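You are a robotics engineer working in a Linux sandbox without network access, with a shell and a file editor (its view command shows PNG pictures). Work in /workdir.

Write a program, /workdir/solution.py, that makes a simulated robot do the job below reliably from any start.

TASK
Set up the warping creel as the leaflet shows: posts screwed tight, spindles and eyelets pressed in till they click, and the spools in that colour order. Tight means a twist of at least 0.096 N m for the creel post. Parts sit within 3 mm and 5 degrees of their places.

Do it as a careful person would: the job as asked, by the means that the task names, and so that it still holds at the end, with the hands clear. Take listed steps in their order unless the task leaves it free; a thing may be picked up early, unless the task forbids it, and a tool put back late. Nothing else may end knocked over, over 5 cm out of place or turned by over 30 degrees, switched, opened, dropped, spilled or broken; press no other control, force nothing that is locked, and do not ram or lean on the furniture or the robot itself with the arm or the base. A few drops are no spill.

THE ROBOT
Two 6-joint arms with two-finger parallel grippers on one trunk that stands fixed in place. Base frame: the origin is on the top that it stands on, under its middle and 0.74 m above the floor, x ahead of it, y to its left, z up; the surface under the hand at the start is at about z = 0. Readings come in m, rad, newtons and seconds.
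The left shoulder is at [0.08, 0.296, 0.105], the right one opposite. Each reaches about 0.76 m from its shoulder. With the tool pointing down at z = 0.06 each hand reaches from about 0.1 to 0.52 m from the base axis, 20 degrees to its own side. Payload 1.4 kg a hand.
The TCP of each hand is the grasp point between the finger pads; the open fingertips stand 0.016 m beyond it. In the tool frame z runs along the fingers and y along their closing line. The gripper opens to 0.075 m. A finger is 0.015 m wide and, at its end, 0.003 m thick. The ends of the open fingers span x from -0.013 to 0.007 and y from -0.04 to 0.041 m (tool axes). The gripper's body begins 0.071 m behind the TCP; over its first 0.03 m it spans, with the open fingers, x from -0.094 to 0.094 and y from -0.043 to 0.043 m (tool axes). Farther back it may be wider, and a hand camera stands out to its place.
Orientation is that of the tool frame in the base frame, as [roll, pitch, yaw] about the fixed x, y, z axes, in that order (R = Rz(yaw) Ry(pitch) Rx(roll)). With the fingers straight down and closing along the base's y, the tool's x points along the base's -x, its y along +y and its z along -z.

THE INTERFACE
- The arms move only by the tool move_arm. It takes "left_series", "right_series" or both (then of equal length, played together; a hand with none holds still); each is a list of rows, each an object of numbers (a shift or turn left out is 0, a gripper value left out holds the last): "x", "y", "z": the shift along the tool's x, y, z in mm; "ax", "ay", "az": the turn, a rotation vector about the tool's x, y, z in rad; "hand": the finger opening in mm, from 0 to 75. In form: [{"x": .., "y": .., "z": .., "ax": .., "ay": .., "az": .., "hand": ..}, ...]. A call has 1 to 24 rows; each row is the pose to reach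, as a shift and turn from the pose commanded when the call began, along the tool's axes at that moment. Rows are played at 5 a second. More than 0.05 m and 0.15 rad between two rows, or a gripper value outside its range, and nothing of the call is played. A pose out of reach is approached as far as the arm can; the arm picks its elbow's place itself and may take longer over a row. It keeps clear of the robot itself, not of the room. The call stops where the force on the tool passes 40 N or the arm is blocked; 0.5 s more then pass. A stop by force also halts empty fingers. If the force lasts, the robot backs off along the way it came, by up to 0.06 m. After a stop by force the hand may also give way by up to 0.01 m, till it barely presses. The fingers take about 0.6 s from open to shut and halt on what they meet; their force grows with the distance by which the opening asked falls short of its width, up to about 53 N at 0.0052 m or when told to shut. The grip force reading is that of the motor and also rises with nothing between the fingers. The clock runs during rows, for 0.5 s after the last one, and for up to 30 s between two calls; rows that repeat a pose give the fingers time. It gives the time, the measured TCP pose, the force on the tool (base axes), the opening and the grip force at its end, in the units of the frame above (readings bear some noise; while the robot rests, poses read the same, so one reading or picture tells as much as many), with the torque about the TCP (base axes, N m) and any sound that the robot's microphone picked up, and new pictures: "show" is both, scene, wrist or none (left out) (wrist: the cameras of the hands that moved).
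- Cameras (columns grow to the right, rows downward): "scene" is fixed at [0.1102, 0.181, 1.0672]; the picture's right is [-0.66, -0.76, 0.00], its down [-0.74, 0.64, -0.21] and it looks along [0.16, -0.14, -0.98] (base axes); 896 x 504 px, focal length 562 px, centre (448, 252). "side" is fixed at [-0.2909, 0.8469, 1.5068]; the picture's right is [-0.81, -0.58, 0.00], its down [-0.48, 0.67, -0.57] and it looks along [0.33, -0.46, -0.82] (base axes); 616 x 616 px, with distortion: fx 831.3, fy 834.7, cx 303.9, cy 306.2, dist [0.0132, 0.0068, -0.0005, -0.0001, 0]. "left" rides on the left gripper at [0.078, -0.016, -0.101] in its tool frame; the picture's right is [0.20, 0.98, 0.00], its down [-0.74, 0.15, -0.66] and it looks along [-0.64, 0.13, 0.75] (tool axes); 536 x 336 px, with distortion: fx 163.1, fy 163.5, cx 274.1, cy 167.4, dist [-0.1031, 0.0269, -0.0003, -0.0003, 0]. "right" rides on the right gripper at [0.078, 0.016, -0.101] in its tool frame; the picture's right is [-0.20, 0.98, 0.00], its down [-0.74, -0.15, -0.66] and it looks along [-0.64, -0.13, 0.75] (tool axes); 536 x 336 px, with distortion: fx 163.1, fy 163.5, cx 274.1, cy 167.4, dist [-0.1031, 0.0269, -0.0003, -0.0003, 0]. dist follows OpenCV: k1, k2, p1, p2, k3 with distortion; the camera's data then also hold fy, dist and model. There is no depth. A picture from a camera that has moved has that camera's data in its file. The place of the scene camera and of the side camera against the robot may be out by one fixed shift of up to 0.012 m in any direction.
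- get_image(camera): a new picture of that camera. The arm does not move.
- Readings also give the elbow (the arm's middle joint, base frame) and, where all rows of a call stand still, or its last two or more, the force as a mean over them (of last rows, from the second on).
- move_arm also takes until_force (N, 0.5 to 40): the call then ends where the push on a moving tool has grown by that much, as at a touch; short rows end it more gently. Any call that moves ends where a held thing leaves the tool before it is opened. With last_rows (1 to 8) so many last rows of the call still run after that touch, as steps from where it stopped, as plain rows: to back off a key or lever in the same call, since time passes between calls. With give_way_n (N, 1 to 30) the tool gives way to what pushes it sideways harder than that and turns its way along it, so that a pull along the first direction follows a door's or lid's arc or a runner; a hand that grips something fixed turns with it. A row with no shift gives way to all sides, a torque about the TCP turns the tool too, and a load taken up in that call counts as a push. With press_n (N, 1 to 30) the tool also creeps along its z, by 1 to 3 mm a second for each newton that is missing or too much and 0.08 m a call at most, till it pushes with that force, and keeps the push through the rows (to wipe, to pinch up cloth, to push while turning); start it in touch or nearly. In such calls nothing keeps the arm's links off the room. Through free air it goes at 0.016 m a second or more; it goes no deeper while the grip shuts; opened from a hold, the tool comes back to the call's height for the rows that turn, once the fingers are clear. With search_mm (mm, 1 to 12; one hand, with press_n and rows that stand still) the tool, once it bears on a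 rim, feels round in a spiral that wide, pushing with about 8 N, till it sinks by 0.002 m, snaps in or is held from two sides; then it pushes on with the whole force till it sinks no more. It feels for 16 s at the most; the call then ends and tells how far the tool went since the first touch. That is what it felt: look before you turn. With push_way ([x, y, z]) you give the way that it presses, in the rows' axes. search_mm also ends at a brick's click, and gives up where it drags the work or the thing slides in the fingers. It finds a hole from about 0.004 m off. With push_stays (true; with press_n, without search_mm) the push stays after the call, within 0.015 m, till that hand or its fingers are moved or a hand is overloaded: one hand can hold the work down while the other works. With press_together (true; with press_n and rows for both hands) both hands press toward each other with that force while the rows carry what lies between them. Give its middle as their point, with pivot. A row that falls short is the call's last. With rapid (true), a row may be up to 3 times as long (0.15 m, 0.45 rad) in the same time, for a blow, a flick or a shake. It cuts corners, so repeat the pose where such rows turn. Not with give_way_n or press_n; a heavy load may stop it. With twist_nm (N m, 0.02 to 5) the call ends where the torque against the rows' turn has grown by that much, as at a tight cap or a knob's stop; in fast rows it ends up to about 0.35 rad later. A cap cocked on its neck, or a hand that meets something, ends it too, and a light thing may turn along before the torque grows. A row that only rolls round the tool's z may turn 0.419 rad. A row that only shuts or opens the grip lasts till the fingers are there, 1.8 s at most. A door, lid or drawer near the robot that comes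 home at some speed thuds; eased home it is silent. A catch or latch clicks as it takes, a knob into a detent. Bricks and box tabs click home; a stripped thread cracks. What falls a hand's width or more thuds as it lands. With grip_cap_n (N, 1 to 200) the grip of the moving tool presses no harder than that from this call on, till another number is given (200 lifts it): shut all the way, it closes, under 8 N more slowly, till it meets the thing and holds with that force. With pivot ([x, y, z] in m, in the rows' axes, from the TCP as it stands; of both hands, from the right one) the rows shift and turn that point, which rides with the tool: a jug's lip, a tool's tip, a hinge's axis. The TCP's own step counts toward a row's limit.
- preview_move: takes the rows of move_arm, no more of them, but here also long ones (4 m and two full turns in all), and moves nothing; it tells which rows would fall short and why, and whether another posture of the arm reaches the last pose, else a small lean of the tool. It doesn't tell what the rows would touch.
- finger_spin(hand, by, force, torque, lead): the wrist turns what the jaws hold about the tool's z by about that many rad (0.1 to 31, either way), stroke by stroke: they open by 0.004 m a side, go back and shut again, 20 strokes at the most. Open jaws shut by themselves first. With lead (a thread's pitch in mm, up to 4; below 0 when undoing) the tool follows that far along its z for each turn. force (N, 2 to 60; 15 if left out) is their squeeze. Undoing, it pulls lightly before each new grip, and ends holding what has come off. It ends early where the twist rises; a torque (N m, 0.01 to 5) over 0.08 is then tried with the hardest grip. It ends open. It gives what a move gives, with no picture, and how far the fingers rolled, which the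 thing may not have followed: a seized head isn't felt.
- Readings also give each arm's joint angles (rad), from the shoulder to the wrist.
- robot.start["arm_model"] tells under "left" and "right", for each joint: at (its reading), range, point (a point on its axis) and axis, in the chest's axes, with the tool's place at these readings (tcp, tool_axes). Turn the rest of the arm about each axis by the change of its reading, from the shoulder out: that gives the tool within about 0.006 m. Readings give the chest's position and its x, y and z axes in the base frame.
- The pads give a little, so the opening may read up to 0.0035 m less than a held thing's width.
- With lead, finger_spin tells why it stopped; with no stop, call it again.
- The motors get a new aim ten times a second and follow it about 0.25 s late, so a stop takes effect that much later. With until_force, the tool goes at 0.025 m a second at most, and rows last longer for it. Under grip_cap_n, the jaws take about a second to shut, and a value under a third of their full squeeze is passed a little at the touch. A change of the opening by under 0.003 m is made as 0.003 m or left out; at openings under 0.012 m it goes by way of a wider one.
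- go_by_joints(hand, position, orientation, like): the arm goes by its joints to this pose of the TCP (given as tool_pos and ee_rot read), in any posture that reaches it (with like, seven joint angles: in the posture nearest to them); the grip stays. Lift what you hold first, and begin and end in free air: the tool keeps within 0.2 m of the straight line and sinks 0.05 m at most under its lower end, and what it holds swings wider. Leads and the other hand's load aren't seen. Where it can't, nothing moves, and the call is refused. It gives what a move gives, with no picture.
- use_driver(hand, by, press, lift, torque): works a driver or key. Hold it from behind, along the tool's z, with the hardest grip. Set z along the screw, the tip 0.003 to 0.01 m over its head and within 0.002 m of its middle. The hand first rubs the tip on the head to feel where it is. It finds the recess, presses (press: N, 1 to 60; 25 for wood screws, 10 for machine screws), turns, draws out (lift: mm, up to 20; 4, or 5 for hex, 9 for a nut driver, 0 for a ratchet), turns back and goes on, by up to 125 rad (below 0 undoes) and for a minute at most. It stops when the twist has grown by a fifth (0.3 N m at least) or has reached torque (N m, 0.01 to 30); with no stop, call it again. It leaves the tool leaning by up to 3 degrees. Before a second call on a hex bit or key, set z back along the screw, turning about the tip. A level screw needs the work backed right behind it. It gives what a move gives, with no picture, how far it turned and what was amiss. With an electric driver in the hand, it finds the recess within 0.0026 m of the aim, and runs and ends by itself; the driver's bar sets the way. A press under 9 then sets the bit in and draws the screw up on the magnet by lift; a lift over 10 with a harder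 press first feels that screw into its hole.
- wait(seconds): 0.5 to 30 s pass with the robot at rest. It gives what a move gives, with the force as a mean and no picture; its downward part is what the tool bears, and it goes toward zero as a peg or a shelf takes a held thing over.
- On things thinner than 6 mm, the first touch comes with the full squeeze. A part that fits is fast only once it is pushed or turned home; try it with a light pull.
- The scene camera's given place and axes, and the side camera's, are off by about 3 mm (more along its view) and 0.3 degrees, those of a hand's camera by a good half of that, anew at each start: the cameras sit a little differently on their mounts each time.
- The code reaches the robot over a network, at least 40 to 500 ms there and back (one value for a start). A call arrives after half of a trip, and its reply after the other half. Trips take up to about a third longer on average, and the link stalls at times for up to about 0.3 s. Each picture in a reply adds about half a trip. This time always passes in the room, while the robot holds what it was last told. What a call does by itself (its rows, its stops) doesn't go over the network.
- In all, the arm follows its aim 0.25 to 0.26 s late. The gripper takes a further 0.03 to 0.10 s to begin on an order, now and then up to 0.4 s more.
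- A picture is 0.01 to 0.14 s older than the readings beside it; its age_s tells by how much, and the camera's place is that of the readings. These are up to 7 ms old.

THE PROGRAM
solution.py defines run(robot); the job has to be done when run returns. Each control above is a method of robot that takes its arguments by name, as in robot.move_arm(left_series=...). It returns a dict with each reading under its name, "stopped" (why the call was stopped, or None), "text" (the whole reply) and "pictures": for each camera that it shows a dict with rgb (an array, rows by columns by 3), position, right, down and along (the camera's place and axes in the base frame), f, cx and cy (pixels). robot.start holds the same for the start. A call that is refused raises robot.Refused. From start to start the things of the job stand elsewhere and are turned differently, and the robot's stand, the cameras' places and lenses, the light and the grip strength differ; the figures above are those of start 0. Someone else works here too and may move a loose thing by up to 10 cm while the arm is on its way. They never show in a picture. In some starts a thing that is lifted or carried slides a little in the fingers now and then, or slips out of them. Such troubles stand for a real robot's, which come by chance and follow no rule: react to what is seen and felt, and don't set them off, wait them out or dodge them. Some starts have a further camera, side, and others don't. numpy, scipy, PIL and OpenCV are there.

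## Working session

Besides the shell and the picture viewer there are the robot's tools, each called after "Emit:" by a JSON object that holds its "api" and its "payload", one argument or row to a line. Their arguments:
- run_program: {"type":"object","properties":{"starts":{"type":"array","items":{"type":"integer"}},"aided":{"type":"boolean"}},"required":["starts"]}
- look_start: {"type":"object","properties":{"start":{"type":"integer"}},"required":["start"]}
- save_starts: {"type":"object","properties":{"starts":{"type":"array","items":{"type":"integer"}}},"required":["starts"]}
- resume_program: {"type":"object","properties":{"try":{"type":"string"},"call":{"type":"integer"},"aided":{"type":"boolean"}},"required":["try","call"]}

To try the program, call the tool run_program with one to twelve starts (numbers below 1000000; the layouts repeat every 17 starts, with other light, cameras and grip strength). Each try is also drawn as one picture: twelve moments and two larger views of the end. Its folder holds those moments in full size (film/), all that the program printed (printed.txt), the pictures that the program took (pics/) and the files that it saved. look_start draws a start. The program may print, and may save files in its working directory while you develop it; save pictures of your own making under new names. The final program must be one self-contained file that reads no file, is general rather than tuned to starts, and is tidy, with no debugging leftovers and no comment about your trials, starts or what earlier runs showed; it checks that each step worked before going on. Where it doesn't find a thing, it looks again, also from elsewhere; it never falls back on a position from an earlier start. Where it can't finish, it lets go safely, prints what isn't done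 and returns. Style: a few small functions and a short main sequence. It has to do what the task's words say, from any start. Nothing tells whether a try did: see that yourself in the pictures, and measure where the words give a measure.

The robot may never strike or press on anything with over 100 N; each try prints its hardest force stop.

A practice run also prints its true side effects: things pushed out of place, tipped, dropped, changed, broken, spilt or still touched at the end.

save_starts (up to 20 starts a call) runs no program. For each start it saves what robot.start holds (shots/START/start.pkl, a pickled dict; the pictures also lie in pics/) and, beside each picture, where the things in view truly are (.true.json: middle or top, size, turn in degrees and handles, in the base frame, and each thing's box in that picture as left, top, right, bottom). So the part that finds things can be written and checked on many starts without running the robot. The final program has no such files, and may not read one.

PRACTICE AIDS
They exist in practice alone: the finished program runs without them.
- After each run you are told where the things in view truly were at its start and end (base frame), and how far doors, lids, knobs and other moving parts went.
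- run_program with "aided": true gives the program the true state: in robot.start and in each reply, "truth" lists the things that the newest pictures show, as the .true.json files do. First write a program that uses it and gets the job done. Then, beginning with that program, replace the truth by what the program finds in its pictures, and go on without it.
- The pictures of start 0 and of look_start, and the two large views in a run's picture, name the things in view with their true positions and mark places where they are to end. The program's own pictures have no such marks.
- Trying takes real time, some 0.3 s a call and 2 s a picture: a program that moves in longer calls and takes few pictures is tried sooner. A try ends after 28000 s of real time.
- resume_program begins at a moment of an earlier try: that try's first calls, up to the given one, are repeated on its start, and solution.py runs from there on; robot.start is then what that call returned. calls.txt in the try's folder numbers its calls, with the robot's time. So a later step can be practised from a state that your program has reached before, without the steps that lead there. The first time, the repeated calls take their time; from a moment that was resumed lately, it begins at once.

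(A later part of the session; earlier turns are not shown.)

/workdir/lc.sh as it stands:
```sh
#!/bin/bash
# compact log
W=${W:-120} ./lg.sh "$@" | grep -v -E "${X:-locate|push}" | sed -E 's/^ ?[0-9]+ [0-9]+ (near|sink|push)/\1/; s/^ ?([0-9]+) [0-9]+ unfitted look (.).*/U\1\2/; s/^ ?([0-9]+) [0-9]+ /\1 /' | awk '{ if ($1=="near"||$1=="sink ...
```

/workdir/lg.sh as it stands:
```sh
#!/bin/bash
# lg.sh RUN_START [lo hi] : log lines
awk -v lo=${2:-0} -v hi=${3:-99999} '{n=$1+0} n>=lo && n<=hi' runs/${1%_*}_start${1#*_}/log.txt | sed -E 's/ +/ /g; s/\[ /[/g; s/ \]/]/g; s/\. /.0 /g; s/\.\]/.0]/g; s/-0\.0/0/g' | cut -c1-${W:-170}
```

```bash
cd /workdir; ./lc.sh 021_45 0 1300 | grep -v "stroke\|slide\|gripped\|seated\|down\|seen" | cut -c1-240 | head -150
```

```text
18 front 4.092775273537851 4.966045828783703
18 leaflet (np.float64(1.8343447391683125), ('blue', 'white', 'red', 'yellow')) 1.3118866488014054
18 CHECKPOINT s cpu 29
22 post [411.0 391.2 103.2] left merit 17.0 [-4.5 0.0 125.0 0.0 165.0 0.0] 
27 reached [0.2 0 -0.8] [4.6 2.1 2.2]
35 hover 0 0 [0.1 1.8 36.1] in hand [26.7 0.2 120.8 0.0 -165.9 0.1] | near [-0.8 -0.1 13.5]
38 hover 0 1 [-0.8 -0.5 13.5] in hand [26.6 0.2 121.3 0.0 -165.8 0.2] | near [0 -0.5 16.8] | sink 5 [0.9 0.0 6.9] [3.9 -0.7 2.8] | sink 8 [1.1 0.0 4.6] [5.5 0.2 4.6]
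121 CHECKPOINT 0 cpu 38
125 post [411.3 461.8 103.3] left merit 17.0 [-4.5 0.0 125.0 0.0 165.0 0.0] 
129 reached [0.3 0.4 -2.6] [6.0 3.3 3.8]
137 hover 0 0 [-4.2 -2.4 33.1] in hand [27.0 0.6 120.8 0.1 -165.4 0.6] | near [-1.7 0.3 15.2] | near [-0.7 -0.7 16.3]
141 hover 0 1 [1.2 0.6 16.7] in hand [26.7 0.5 120.7 0.1 -165.7 0.5] | near [0.8 -1.2 17.1] | near [-0.1 0.3 14.8] | sink 5 [0.8 1.0 3.6] [3.8 -4.3 2.9] | sink 8 [1.5 1.3 2.7] [2.9 -4.1 3.7]
240 CHECKPOINT 1 cpu 48
245 spindle [391.9 587.2 15.5] left merit 12.8 [-11.7 0.0 68.0 0.0 95.0 0.0] 
249 reached [-1.0 -0.9 -2.2] [1.8 1.6 2.0]
252 rescued [('base', array([19.6, 3.8]), array([17.3, 8.9]))]
258 rescued [('base', array([118.7, 19.6]), array([118.5, 67.1])), ('post', array([74.3, 5.5]), array([71.8, 32.8])
258 hover 0 0 [-1.9 -10.7 41.5] in hand [67.5 -0.5 13.6 -0.3 -97.4 -0.4] | near [-0.4 -1.0 21.8]
261 hover 0 1 [0.1 0.9 22.4] in hand [66.8 -0.4 15.3 -0.3 -98.2 -0.3] | sink 5 [1.4 1.2 15.3] [-1.4 -0.7 3.4]
265 hover 0 2 [1.0 -0.8 31.1] in hand [66.9 -0.4 14.9 -0.3 -98.1 -0.3] | near [-0.6 1.0 21.0] | near [1.0 -1.0 22.7] | near [-0.4 -0.1 20.5] | sink 5 [0.5 0.6 13.4] [-0.4 -1.5 1.8] | sink 11 [1.0 0.6 6.3] [-0.3 -1.5 1.3]
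285 press left lean 11 [0.0 5.7 5.8 -0.5 -0.1 -0.1]
288 !! ['heard: snap']
291 CHECKPOINT 2 cpu 60
295 spindle [222.0 337.7 14.8] left merit 14.1 [7.7 0.0 29.1 0 -125.0 0] 
299 reached [-0.6 0.6 0.1] [1.1 -1.1 1.6]
307 hover 0 0 [0.2 -4.0 33.0] in hand [-23.6 -0.2 26.6 -0.1 126.8 0.2] | near [-0.2 -1.3 22.0] | near [-0.1 0.7 21.8]
311 hover 0 1 [1.0 2.2 22.5] in hand [-22.8 -0.1 26.9 0.0 127.4 0] | near [0.2 0.2 22.2] | sink 5 [0.1 0.7 12.5] [-0.5 -1.0 2.0] | sink 11 [0.2 1.1 6.6] [-0.2 -0.2 2.2]
329 press left lean 12 [0.0 6.2 6.1 0.8 -0.5 0.5]
332 !! ['heard: snap']
335 CHECKPOINT 3 cpu 68
339 spindle [468.5 333.0 15.9] left merit 12.4 [-11.7 0.0 68.0 0.0 95.0 0.0] 
344 reached [-0.5 -0.8 -0.5] [8.6 0.6 2.8]
351 hover 0 0 [-0.4 -0.2 39.4] in hand [66.5 -0.4 16.6 -0.1 -95.6 -0.2] | near [-0.3 -0.8 21.5]
354 hover 0 1 [-0.3 -0.1 21.1] in hand [66.7 -0.5 16.5 -0.1 -95.3 -0.2] | sink 5 [0.0 0.2 13.0] [1.1 -1.4 1.7] | sink 11 [0.7 1.0 7.7] [-1.1 0.3 2.1]
370 press left lean 10 [0.0 6.9 5.7 -1.5 -0.4 0.7]
373 !! ['heard: snap']
376 CHECKPOINT 4 cpu 74
380 spindle [215.4 428.9 22.0] left merit 4.3 [7.7 0.0 29.1 0 -125.0 0] 
385 reached [3.3 4.0 9.3] [-1.9 -5.6 8.9]
387 rescued [('spindle board', array([127.0 , 32.5]), array([128.2, 95.6])), ('spindle', array([27.5, 6.0]), array(
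388 reached [1.7 -1.8 0.8] [-0.4 -3.4 5.1]
396 hover 0 0 [-0.1 0.7 32.0] in hand [-23.3 -0.3 27.2 0.3 123.9 -0.4] | near [0.6 1.1 22.1] | near [0 0.4 20.9]
400 hover 0 1 [1.0 1.7 20.7] in hand [-23.7 -0.4 27.4 0.4 123.7 -0.5] | near [0.5 -0.3 21.4] | sink 5 [0.1 -0.4 13.7] [1.1 -1.2 2.7] | sink 11 [0 -0.3 8.7] [-0.5 1.2 4.7]
406 SNAG the spindle sticks
410 !! ['stopped in row 11 (left hand): the held thing left the tool; the commanded pose is now the measured one']
412 lost spindle -8
415 rescued [('base', array([85.5, 8.1]), array([87.4, 8.7])), ('rail', array([81.8, 5.1]), array([81.8, 5.2])), ('
423 lost base -6.712280198529955
425 lost rail -62.41021310632825
437 spindle [301.0 43.0 71.3] left merit 15.9 [-2.3 0.0 78.2 0 -175.0 0] 
441 reached [0.9 -0.4 0.1] [2.6 -2.2 0.9]
448 hover 0 0 [1.0 1.8 38.8] in hand [-10.1 0.3 75.0 0.0 172.8 -0.3] | near [-0.6 -1.1 20.5] | near [0.2 -0.1 21.7]
452 hover 0 1 [0.9 0.5 22.3] in hand [-9.7 0.1 74.9 0.0 173.0 -0.1] | sink 5 [0.3 -0.3 15.1] [4.4 -1.7 4.0]
456 hover 0 2 [-0.3 -0.3 31.3] in hand [-10.0 0.1 74.7 0.0 172.7 -0.2] | near [0.2 0.5 22.0] | sink 5 [0.6 -0.3 14.5] [2.9 -0.1 4.9]
461 hover 0 3 [-0.2 1.8 27.6] in hand [-10.4 0.2 74.4 0.0 172.2 -0.2] | near [-0.1 -0.6 21.3] | sink 5 [0.3 -0.7 15.7] [3.7 -1.9 3.3]
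466 hover 0 4 [-0.9 1.3 29.8] in hand [-10.4 0.2 74.2 0.0 172.1 -0.2] | near [-0.1 0.2 21.2] | sink 5 [1.0 -0.4 15.3] [2.6 -2.4 3.1]
471 hover 0 5 [0.1 0.7 31.4] in hand [-10.3 0.2 74.3 0.0 172.2 -0.3] | near [1.6 -0.4 21.9] | sink 5 [1.1 -0.4 15.2] [3.7 -2.0 4.0]
476 hover 0 6 [1.1 -0.5 30.7] in hand [-9.3 0.2 73.7 0.0 172.4 -0.3] | near [0.0 0.7 22.4] | sink 5 [0.0 1.2 13.7] [1.8 -0.1 1.3] | sink 11 [-0.4 1.4 6.2] [3.1 -1.1 0.5]
494 press left lean 9 [0.0 7.3 5.7 -0.5 -0.4 0.1]
497 !! ['heard: snap']
500 CHECKPOINT 5 cpu 105
505 blue [398.6 -239.1 43.9] left merit 15.9 [-6.4 0.0 62.1 0.0 135.0 0.0] 
511 reached [-1.6 -0.8 -11.2] [-4.0 8.5 -4.3]
514 reached [2.5 2.1 -4.5] [5.0 -9.2 0.9]
517 reached [-1.8 -0.4 -8.6] [5.9 -8.2 1.5]
518 SNAG the fingers do not get round the blue
524 blue [398.6 -239.2 44.0] left merit 15.9 [-6.4 0.0 62.1 0.0 135.0 0.0] 
529 reached [-0.3 0.2 -12.3] [2.0 -3.2 0.2]
532 reached [-0.2 0.2 -8.0] [5.0 -8.3 1.3]
535 reached [0.8 0.7 -7.3] [5.0 -8.4 1.3]
536 SNAG the fingers do not get round the blue
542 blue [398.9 -239.3 44.0] left merit 15.9 [-6.4 0.0 62.1 0.0 135.0 0.0] 
547 reached [-1.9 -0.1 -10.8] [5.1 -9.7 1.1]
550 reached [2.6 1.9 -8.8] [5.2 -9.4 1.7]
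553 reached [-1.1 -1.2 -4.5] [4.5 -6.9 1.0]
561 hover 0 0 [-2.5 -1.4 107.2] in hand [39.4 0.3 46.2 0.2 -134.4 0.4] | near [-0.2 -1.1 89.4] | near [-1.4 0 93.4] | near [0.1 0.0 92.8]
566 hover 0 1 [0.6 1.3 92.5] in hand [39.2 0.3 46.9 0.2 -134.7 0.4] | near [-0.2 0.1 92.9] | sink 5 [-0.3 -0.1 82.4] [2.8 -2.3 2.3] | sink 11 [-0.2 0.4 76.8] [2.4 -2.0 1.8]
578 CHECKPOINT 6 cpu 112
584 white [361.0 -118.0 44.3] left merit 17.0 [-4.9 0.0 54.6 0.0 160.0 0.0] 
590 reached [-0.5 0.1 -8.9] [5.3 -6.9 1.8]
593 reached [-0.3 0.7 -4.1] [5.0 -8.1 3.0]
600 hover 0 0 [-1.4 2.3 105.7] in hand [13.6 -0.6 49.6 0 -159.6 -0.5] | near [0.1 -0.7 90.7]
603 hover 0 1 [0.6 1.0 91.0] in hand [13.9 -0.7 49.4 -0.1 -159.7 -0.6] | near [-0.3 0.7 92.6] | sink 5 [-0.3 1.5 82.4] [5.0 -0.1 2.8] | sink 11 [-0.5 2.0 78.0] [3.0 -1.3 2.9]
615 CHECKPOINT 7 cpu 117
620 red [476.9 14.8 36.0] left merit 17.0 [-4.9 0.0 54.6 0.0 160.0 0.0] 
624 reached [-1.1 0.5 -6.8] [5.9 -3.2 1.3]
627 reached [0.2 -0.8 0.8] [4.3 -3.3 1.9]
634 hover 0 0 [1.8 -0.2 106.2] in hand [15.5 0.1 53.5 0.0 -157.9 0.1] | near [-1.2 -0.7 90.9] | near [-0.3 0.0 91.6]
638 hover 0 1 [0.4 1.0 91.3] in hand [15.7 0.1 53.6 0.0 -157.7 0.2] | sink 5 [0.2 0.8 81.7] [3.2 -1.4 1.9] | sink 11 [0.0 1.3 76.0] [4.1 -2.7 1.5]
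648 CHECKPOINT 8 cpu 121
654 yellow [448.6 -144.9 44.2] left merit 16.4 [-6.2 0.0 52.7 0.0 140.0 0.0] 
660 reached [0.4 1.0 0.1] [-4.7 5.7 -1.1]
667 hover 0 0 [0.7 2.5 107.6] in hand [35.4 -0.1 41.8 0 -134.5 -0.1] | near [-2.6 0.3 90.6] | near [0.7 0.2 91.3]
671 hover 0 1 [1.0 0.7 91.3] in hand [35.4 -0.2 41.6 -0.1 -135.0 -0.2] | near [1.4 0.3 92.5] | near [0.4 0.2 91.3] | sink 5 [-0.2 1.1 87.4] [4.5 1.0 3.8]
677 hover 0 2 [-0.1 -0.9 99.8] in hand [35.3 -0.2 42.2 -0.1 -135.4 -0.2] | near [-0.2 0.3 93.3] | sink 5 [-1.0 1.1 85.6] [2.9 -0.5 3.9]
682 hover 0 3 [0.4 -0.5 99.9] in hand [34.8 -0.2 42.4 -0.1 -135.5 -0.2] | near [0.4 0.3 92.3] | sink 5 [-0.2 0.8 83.4] [2.7 -0.9 1.0] | sink 11 [-0.3 0.7 77.5] [3.5 -1.0 2.3]
693 CHECKPOINT 9 cpu 126
698 rail [373.9 533.8 18.0] left merit 12.3 [-114.3 0.0 19.5 0 -155.0 0] 
702 reached [-0.6 -0.5 -0.9] [0.2 -0.1 2.1]
710 hover 0 0 [-1.0 0.4 28.2] in hand [-113.0 0.4 -26.4 0.2 157.3 -0.1] | near [0.1 -0.1 14.3]
713 hover 0 1 [-0.1 0.1 14.2] in hand [-113.1 0.4 -26.2 0.2 157.3 -0.2] | sink 5 [-1.4 -0.8 7.8] [1.3 0.5 0.8] | sink 10 [-0.8 -0.1 2.0] [4.6 -0.7 0.9]
719 hover 1 0 [-1.5 -1.1 23.3] in hand [-111.5 0.3 -28.0 0.2 156.8 -0.2] | near [0.6 -0.5 14.2]
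722 hover 1 1 [1.0 -0.8 13.1] in hand [-112.5 0.2 -27.7 0.1 156.8 -0.2] | near [-1.3 -0.9 13.5] | near [-1.3 -0.3 16.6] | near [-0.4 -1.2 17.6] | near [0.3 -1.7 17.0] | sink 5 [0.6 -0.7 6.1] [3.6 -3.8 2.4] | sink 10 [0 0.1 -0.1] [1.6 -2.1 0
735 CHECKPOINT 10 cpu 132
747 eyelet [246.6 -31.8 8.7] left merit 7.9 [-3.0 -11.0 -1.0 0.0 127.3 127.3] rest
754 reached [-0.6 0.2 0.4] [-0.7 -0.5 0.4]
770 eyelet [152.5 -16.0 9.5] left merit 13.7 [-9.0 0.0 3.5 0.0 90.0 0.0] 
776 reached [-0.9 -0.4 -0.5] [0.7 0.9 2.1]
785 hover 0 0 [0.3 -1.2 34.4] in hand [2.6 0.1 8.9 0 -92.6 0.0] | near [-0.2 -0.8 16.4]
788 hover 0 1 [0 0.3 16.3] in hand [2.4 0.1 9.2 0.0 -92.5 0.0] | sink 5 [0.1 1.2 13.7] [0.9 -0.5 2.0]
792 hover 0 2 [0.4 0.5 24.2] in hand [2.7 0.1 8.9 0.0 -92.5 0.0] | near [0.8 0.4 17.9] | sink 5 [-1.2 0.8 13.9] [0.0 0.3 2.7]
797 hover 0 3 [0.9 -0.3 23.8] in hand [3.3 0.1 8.9 0.0 -93.2 0.1] | near [0.1 -0.3 16.5] | sink 5 [-0.6 0.7 13.2] [1.4 -2.6 4.7]
802 hover 0 4 [1.2 0.1 25.1] in hand [3.5 0.1 9.3 0.0 -94.2 0.1] | near [0.1 -0.3 18.1] | sink 5 [-1.5 -0.1 13.0] [0.8 1.4 2.7]
807 hover 0 5 [0.3 0.3 25.6] in hand [3.4 0.1 9.6 0.0 -94.2 0.1] | near [1.0 -0.1 18.8] | sink 5 [-0.8 -0.1 12.8] [1.0 1.1 1.7]
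812 hover 0 6 [0.5 -1.5 26.4] in hand [3.2 0.1 8.6 0.0 -94.4 0.1] | near [-0.2 -0.1 18.6] | sink 5 [-1.2 2.5 13.4] [0.8 -1.0 3.0]
817 hover 0 7 [0.9 1.1 25.9] in hand [2.9 0.1 8.9 0.0 -95.3 0.1] | near [-0.9 -1.4 18.8] | sink 5 [-1.5 -0.3 13.5] [0.4 -2.2 1.9]
822 hover 0 8 [0 -1.2 26.6] in hand [2.9 0.1 8.6 0.0 -95.7 0.0] | near [1.4 -0.1 19.9] | sink 5 [0.3 1.0 12.8] [-0.1 1.1 2.7]
827 hover 0 9 [3.0 2.6 26.1] in hand [2.1 0.1 9.1 0.0 -95.9 0.0] | near [-1.6 0.2 18.6] | sink 5 [-3.0 1.4 14.3] [0.7 0.5 2.8]
832 hover 0 10 [-1.5 0.4 26.0] in hand [2.3 0.0 8.9 0.0 -96.3 0.0] | near [0.9 -2.6 20.0] | sink 5 [0.4 -1.5 13.9] [0.1 -1.9 3.0]
837 hover 0 11 [2.4 -1.2 25.2] in hand [2.4 0 9.0 0.0 -96.5 0.1] | near [0.0 1.1 18.1] | near [0.5 1.4 19.1] | sink 5 [0.1 2.7 13.9] [0.5 -1.5 2.8]
843 hover 0 12 [2.3 4.1 26.7] in hand [1.5 0 9.0 0.0 -98.4 0.0] | near [-1.9 -1.0 18.7] | sink 5 [-2.6 -1.2 15.1] [1.1 0.1 3.0]
846 SNAG the eyelet does not go in
860 eyelet [456.6 182.7 9.8] left merit 14.2 [-9.5 0.0 5.9 0.0 105.0 0.0] 
864 reached [-0.3 0.1 0.0] [0.5 -0.3 2.3]
873 hover 0 0 [1.6 0.7 33.3] in hand [2.7 -0.1 10.0 0 -107.7 -0.1] | near [0.2 -0.1 15.3]
876 hover 0 1 [0.8 -0.3 15.0] in hand [2.7 -0.1 10.5 0 -107.6 -0.1] | near [-0.1 0.2 19.5] | sink 5 [0.1 0.3 13.2] [0.1 1.1 0.7]
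881 hover 0 2 [1.4 -0.3 26.0] in hand [2.5 -0.1 10.7 0 -107.9 0] | near [-0.4 -0.4 20.0] | sink 5 [0.3 0.9 13.4] [1.6 -2.3 1.9]
886 hover 0 3 [0 -1.0 25.3] in hand [2.9 -0.1 10.0 0 -108.5 0] | near [0.3 -1.0 18.6] | sink 5 [-0.5 0.4 13.3] [0.7 -2.8 2.8]
891 hover 0 4 [0.8 -0.3 25.3] in hand [3.0 -0.1 10.0 0 -108.9 0] | near [0.4 -0.6 18.7] | sink 5 [-0.3 -0.4 12.8] [1.7 -0.9 2.6]
896 hover 0 5 [0.8 -0.7 25.5] in hand [3.0 -0.1 9.9 0.0 -108.9 0] | near [0.3 0 18.4] | sink 5 [-0.2 0.3 12.5] [0.4 -2.5 1.9]
901 hover 0 6 [0.9 -0.4 27.0] in hand [2.8 -0.1 10.1 0.0 -109.1 0] | near [-0.6 0.3 18.2] | sink 5 [-0.4 1.8 13.6] [0.7 -3.2 2.8]
906 hover 0 7 [0 1.2 26.1] in hand [2.9 -0.1 10.0 0.0 -109.2 0.0] | near [0 -1.4 19.3] | sink 5 [-1.0 -0.9 14.3] [1.3 -0.5 3.2]
911 hover 0 8 [-1.0 -1.6 25.7] in hand [3.0 -0.1 9.8 0.0 -109.2 0.0] | near [1.2 0 18.9] | sink 5 [0.5 1.8 11.7] [0.5 -2.2 2.0]
916 hover 0 9 [2.3 0.4 25.6] in hand [3.2 -0.1 9.6 0.0 -109.6 0.0] | near [-1.7 0.9 19.0] | sink 5 [-2.3 1.3 14.1] [1.1 -1.5 3.4]
921 hover 0 10 [-1.9 1.3 25.9] in hand [3.2 -0.1 9.6 0.1 -109.6 0.0] | near [1.0 -1.5 19.9] | sink 5 [0.8 -1.3 14.0] [1.4 -1.9 3.9]
926 hover 0 11 [0.8 -2.2 26.0] in hand [3.2 -0.1 9.6 0.1 -109.5 0.0] | near [1.1 2.2 19.5] | sink 5 [0.4 2.5 13.7] [0.3 -1.4 2.3]
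931 hover 0 12 [2.5 2.2 26.5] in hand [3.0 -0.1 9.8 0.1 -109.9 0.1] | near [-1.8 -1.1 19.7] | sink 5 [-1.6 -1.0 14.1] [0.6 -1.7 3.1]
934 SNAG the eyelet does not go in
949 eyelet [287.2 -121.9 17.6] right merit 13.7 [-9.0 0.0 3.5 0.0 90.0 0.0] 
953 reached [0.7 0.9 0.9] [1.2 0.3 1.3]
961 hover 0 0 [2.3 0.2 40.8] in hand [2.5 -0.1 11.5 0.0 -89.5 0] | near [6.1 -3.9 22.3] | near [5.6 -2.3 21.5] | near [4.9 -1.0 22.3] | near [4.4 -1.1 21.1]
967 hover 0 1 [3.8 -0.6 20.8] in hand [2.3 -0.1 11.6 0.0 -88.7 0] | near [4.1 0.4 20.1] | near [4.1 0.3 17.7] | near [3.9 0.4 19.0] | near [3.9 0.4 17.1] | sink 5 [-1.1 4.5 15.1] [1.4 6.0 4.1]
975 hover 0 2 [-1.8 2.3 17.8] in hand [2.1 -0.1 11.7 0.0 -87.1 0] | near [1.3 2.3 18.9] | near [1.4 1.4 15.2] | near [1.9 2.0 19.0] | near [1.6 1.0 17.6] | sink 5 [-0.1 3.6 15.3] [1.2 5.1 2.3]
983 hover 0 3 [0.1 1.6 16.7] in hand [1.3 -0.1 12.1 0.0 -87.3 0] | near [0.9 1.1 15.7] | near [1.6 2.0 17.3] | near [2.0 1.3 17.0] | near [1.6 0.9 18.2] | sink 5 [-0.4 2.3 15.0] [1.8 3.9 3.2]
991 hover 0 4 [-2.5 2.5 19.3] in hand [1.0 -0.2 12.5 0.0 -87.0 0] | near [0.7 1.9 20.4] | near [0.5 0.1 16.6] | sink 5 [-0.2 2.0 15.9] [2.1 4.5 3.2]
997 hover 0 5 [-1.6 3.1 22.2] in hand [0.3 -0.2 12.3 0.0 -87.0 -0.1] | near [1.7 0.2 17.8] | near [1.7 0.6 18.6] | near [1.6 0.7 20.1] | near [1.7 0.2 17.8] | sink 5 [-0.3 1.6 16.1] [1.0 0.8 3.1]
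1005 hover 0 6 [-1.2 1.5 19.2] in hand [-0.4 -0.2 12.2 0.0 -86.4 0] | sink 5 [-1.4 2.1 17.5] [1.2 2.0 4.3]
1009 hover 0 7 [-2.3 2.3 18.6] in hand [-0.4 -0.2 12.5 0.0 -86.3 0] | near [0.5 0.1 19.1] | near [0.9 -0.1 16.8] | near [0.5 -0.9 18.9] | sink 5 [-0.5 0.4 16.6] [2.1 3.8 3.8]
1016 hover 0 8 [-3.0 0.9 18.4] in hand [-0.5 -0.2 12.6 0.0 -85.9 0] | near [2.3 1.0 21.9] | sink 5 [0.5 1.5 14.9] [0.7 2.7 2.9]
```

```bash
cd /workdir; wc -l src/*.py; cat src/d_arm.py
```

```text
   102 src/a_geo.py
   219 src/b_shape.py
   218 src/c2_find.py
   339 src/c_track.py
   182 src/d_arm.py
   158 src/e_plan.py
   215 src/f_grasp.py
   269 src/g_look.py
   337 src/h_skill.py
    16 src/i_main.py
  2055 total
from c2_find import *

# ---------------------------------------------------------------- the arms

MASSES = ((1, (0, 0, 0.13), 1.2), (2, (0.12, 0, 0.055), 1.0), (3, (0.06, 0, 0.05), 0.47), (4, (0, 0, 0), 0.4),
          (5, (0.06, 0, -0.013), 0.5))
FRICTION = np.array([0.25, 0.55, 0.55, 0.42, 0.38, 0.4]) * DEG
# How far each joint trails its aim by friction and for a N m of weight, and how well that is known beforehand.
LAG = np.c_[FRICTION, np.array([0, 0, -0.05, 0.1, -0.5, 0]) * DEG]
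LAG_DOUBT = np.c_[0.2 * FRICTION, np.array([0.01, 0.03, 0.04, 0.3, 0.8, 0.8]) * DEG]
STIFFNESS, RUN_UP = np.array([80, 80, 80, 10, 10, 10]), 1.2 * DEG
# An arm's unknowns: shift and turn of its foot, and for each joint its offset, its give for a N m and its play.
ARM_MEAN = np.r_[spread(5, 0, -1, 0, -0.3, 0), np.array([0, 0, 0, 0.5, 0, 0, 0, .05, .06, .8, 1.2, 1, .2, .05, 0, 0, 0, 0]) * DEG]
ARM_DOUBT = np.r_[spread(12, 8, 5, .5, .6, .6), np.array([.8, .8, .8, 2.5, 1.6, 1.6, 0, .05, .06, .4, .6, .6, .1, .05, .05, .1, .1, .1]) * DEG]
HAND_DOUBT = spread(0.6, 0.6, 0.6, 0.17, 0.17, 0.17)


def joint_moments(frames, point, force):
    """Moment about each joint of a force at a point."""
    return np.stack([(np.cross(point - m[..., :3, 3], force) * (m[..., :3, :3] @ axis)).sum(-1)
                     for m, axis in zip(frames, AXES)], -1)


def weight_moments(frames):
    return sum(joint_moments(frames, frames[i][..., :3, :3] @ centre + frames[i][..., :3, 3], -9.81 * mass * Z)
               * (np.arange(6) <= i) for i, centre, mass in MASSES)


def between(a, b, step, turn):
    """Poses on the straight way from a to b, no more than a step and a turn apart."""
    move = twist(inv(a) @ b)
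    n = int(max(norm(move[:3]) / step, norm(move[3:]) / turn)) + 1
    share = np.arange(1, n + 1)[:, None] / n
    return a @ pose(share * move[:3], share * move[3:])


def picture_pose(picture):
    return frame(picture['position'], picture['right'], picture['along'])


class Arm(Node):
    """An arm: where its tool truly is for a posture as read, and the moves that take it to a posture."""

    def __init__(self, world, robot, side):
        super().__init__(world, np.eye(4), ARM_DOUBT)
        self.robot, self.side, self.error, self.held, self.clicks = robot, side, ARM_MEAN.copy(), None, 0
        self.hand = Node(world, np.eye(4), HAND_DOUBT, self)
        self.aim, self.shunned = self.reading(robot.start), []
        self.lag, self.lag_cov = LAG.copy(), np.square(LAG_DOUBT)[:, None] * np.eye(2)
        self.q, self.slack, self.way = inverse(self.aim, side), np.zeros(6), np.zeros(6)
        self.camera = Node(world, inv(self.aim) @ picture_pose(robot.start['pictures'][side]),
                           spread(1.5, 1.5, 1.5, 0.2, 0.2, 0.2), self.hand)
        self.read(robot.start)

    @property
    def other(self):
        return next(arm for arm in self.world.arms if arm is not self)

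    def reading(self, reply):
        return pose(reply[self.side + '_tool_pos'], Rotation.from_euler('xyz', reply[self.side + '_ee_rot']).as_rotvec())

    def read(self, reply):
        q = inverse(self.reading(reply), self.side)
        keep = np.exp(-norm(q - self.q) / 0.6)
        self.world.forget(self.hand, keep, HAND_DOUBT * np.sqrt(1 - keep ** 2))
        self.hand.local = pose(*np.split(keep * twist(self.hand.local), 2))
        self.slack = np.clip(self.slack + (q - self.q) / (0.2 * DEG), -1, 1)
        self.q, self.reply, self.opening = q, reply, reply[self.side + '_opening']
        self.strain = np.nan_to_num(inverse(self.aim, self.side) - q)
        self.force = np.array(reply.get(self.side + '_mean force', reply[self.side + '_wrist_force']))
        self.shift(0)

    def foot(self):
        return pose(SHOULDER[self.side] + self.error[:3], self.error[3:6]) @ pose(-SHOULDER[self.side])

    def bend(self, q, load=0):
        """How far the joints truly stand from their readings."""
        offset, give, play = self.error[6:].reshape(3, 6)
        return offset + give * (weight_moments(link_frames(q, self.side)) + load) - play * self.slack

    def frames(self, q, load=0):
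        """True frames of the links and the tool at postures q."""
        foot = self.foot()
        return [foot @ m for m in link_frames(q + self.bend(q, load), self.side)]

    def tool(self, q):
        return self.frames(q)[-1] @ self.hand.local

    def posture(self, tool):
        """Joint readings that truly put the tool at these poses; NaN where out of reach."""
        real = inverse(inv(self.foot()) @ tool @ inv(self.hand.local), self.side)
        return real - self.bend(np.nan_to_num(real) - self.error[6:12])

    def shift(self, step):
        self.error = self.error + step
        self.links = self.frames(self.q, STIFFNESS * (np.clip(self.strain, -1.5 * FRICTION, 1.5 * FRICTION) - self.strain))
        self.local = self.links[-1]

    def sensitivity(self):
        turn, tcp = self.local[:3, :3], self.local[:3, 3]
        axes = [*np.eye(3), *(m[:3, :3] @ axis for m, axis in zip(self.links, AXES))]
        points = [SHOULDER[self.side]] * 3 + [m[:3, 3] for m in self.links]
        turns = np.array([np.r_[np.cross(a, tcp - p) @ turn, a @ turn] for a, p in zip(axes, points)]).T
        joints = turns[:, 3:]
        return np.hstack([np.vstack([turn.T, np.zeros((3, 3))]), turns,
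                          joints * weight_moments(self.links), -joints * self.slack])

    def balls(self, q, opening=None):
        """Centres (for each posture) and radii of the balls that fill the hand and the links."""
        frames = self.frames(q)
        groups = [(frames[-1], hand_balls(self.side, self.opening if opening is None else opening))]
        groups += [(frames[i], balls) for i, balls in LINK_BALLS.items()]
        return (np.concatenate([apply(m, balls[:, :3]) for m, balls in groups], -2),
                np.concatenate([balls[:, 3] for _, balls in groups]))

    def call(self, aims, opening=None, **options):
        """Play up to 24 aims for the tool, as read; tells whether all were played."""
        steps = [twist(inv(self.aim) @ m) * np.repeat([1000, 1], 3) for m in aims]
        grip = {} if opening is None else {'hand': float(np.clip(opening / MM, 0, 75))}
        rows = [dict(zip(('x', 'y', 'z', 'ax', 'ay', 'az'), step.tolist()), **grip) for step in steps]
        reply = self.robot.move_arm(**{self.side + '_series': rows}, **options)
        self.clicks += 'snap' in reply['text'] or 'click' in reply['text']
        whole = not reply['stopped'] and 'out of reach' not in reply['text']
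        self.aim = aims[-1] if whole else self.reading(reply)
        for arm in self.world.arms:
            arm.read(reply)
        return whole

    def burdens(self, q):
        return np.c_[self.way, weight_moments(link_frames(q, self.side))]

    def learn(self, moved):
        """Note how far the joints that have just moved freely trail their aims."""
        burdens = self.burdens(self.q)
        reach = np.einsum('jab,jb->ja', self.lag_cov, burdens) * (np.abs(moved) > 2 * DEG)[:, None]
        gain = reach / ((reach * burdens).sum(1) + (0.4 * DEG) ** 2)[:, None]
        self.lag = self.lag + gain * (self.strain - (self.lag * burdens).sum(1))[:, None]
        self.lag_cov = self.lag_cov - gain[:, :, None] * reach[:, None]

    def play(self, postures, opening=None, rest=1, **options):
        """Go through postures, aiming beyond each by what friction, weight and play hold back."""
        aims = []
        for before, q in zip([self.q, *postures], postures):
            self.way = np.clip(self.way + (q - before) / (0.12 * DEG), -1, 1)
            beyond = (self.lag * self.burdens(q)).sum(1) + self.error[18:] * (self.way - self.slack)
            aims.append(forward(np.clip(q + beyond, LOW + 0.003, HIGH - 0.003), self.side))
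        return self.steer(aims + aims[-1:] * rest, opening, **options)

    def steer(self, aims, opening=None, **options):
        """Play any number of aims, with rows put between those that lie too far apart."""
        rows = []
        for before, aim in zip([self.aim, *aims], aims):
            rows += list(between(before, aim, 0.045, 0.14))
        return all(self.call(rows[i:i + 24], opening, **options) for i in range(0, len(rows), 24))

    def move(self, tool, step=12 * MM):
        """Take the tool straight to a true pose; tells whether it could."""
        postures = self.line(tool, step)
        return bool((joint_room(postures) > 0).all()) and self.play(postures)

    def creep(self, tool):
        """Take the tool to a true pose by a slow run-up from above, long enough for every joint to come unstuck."""
        goal, above = self.posture(np.array([tool, pose(8 * MM * Z) @ tool]))
        raising = np.sign(joint_moments(link_frames(goal, self.side), tool[:3, 3], Z) + 1e-3)
        start = np.where(np.abs(above - goal) > RUN_UP, above, goal + RUN_UP * raising).clip(LOW + 0.01, HIGH - 0.01)
        return min(joint_room(goal), joint_room(start)) > 0 and self.play(
            [*self.sweep(self.q, start, 12 * MM), *np.linspace(start, goal, 5)])

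    def grip(self, opening, force=200):
        return self.call([self.aim] * (6 if opening == 0 else 3), opening, grip_cap_n=force)

    def sweep(self, a, b, step=35 * MM):
        """Postures from a to b, close enough together to be rows."""
        fine = np.linspace(a, b, 41)
        m = forward(fine, self.side)
        turn = Rotation.from_matrix(np.swapaxes(m[:-1, :3, :3], 1, 2) @ m[1:, :3, :3]).magnitude()
        cost = np.r_[0, np.cumsum(np.maximum(norm(np.diff(m[:, :3, 3], axis=0), axis=1) / step, turn / 0.115) + 1e-9)]
        return a + (b - a) * np.interp(np.linspace(0, cost[-1], int(cost[-1]) + 2)[1:], cost, np.linspace(0, 1, 41))[:, None]

    def line(self, tool, step=12 * MM):
        """Postures that take the tool straight to a true pose."""
        return self.posture(between(self.hand.pose, tool, step, 0.1))
```

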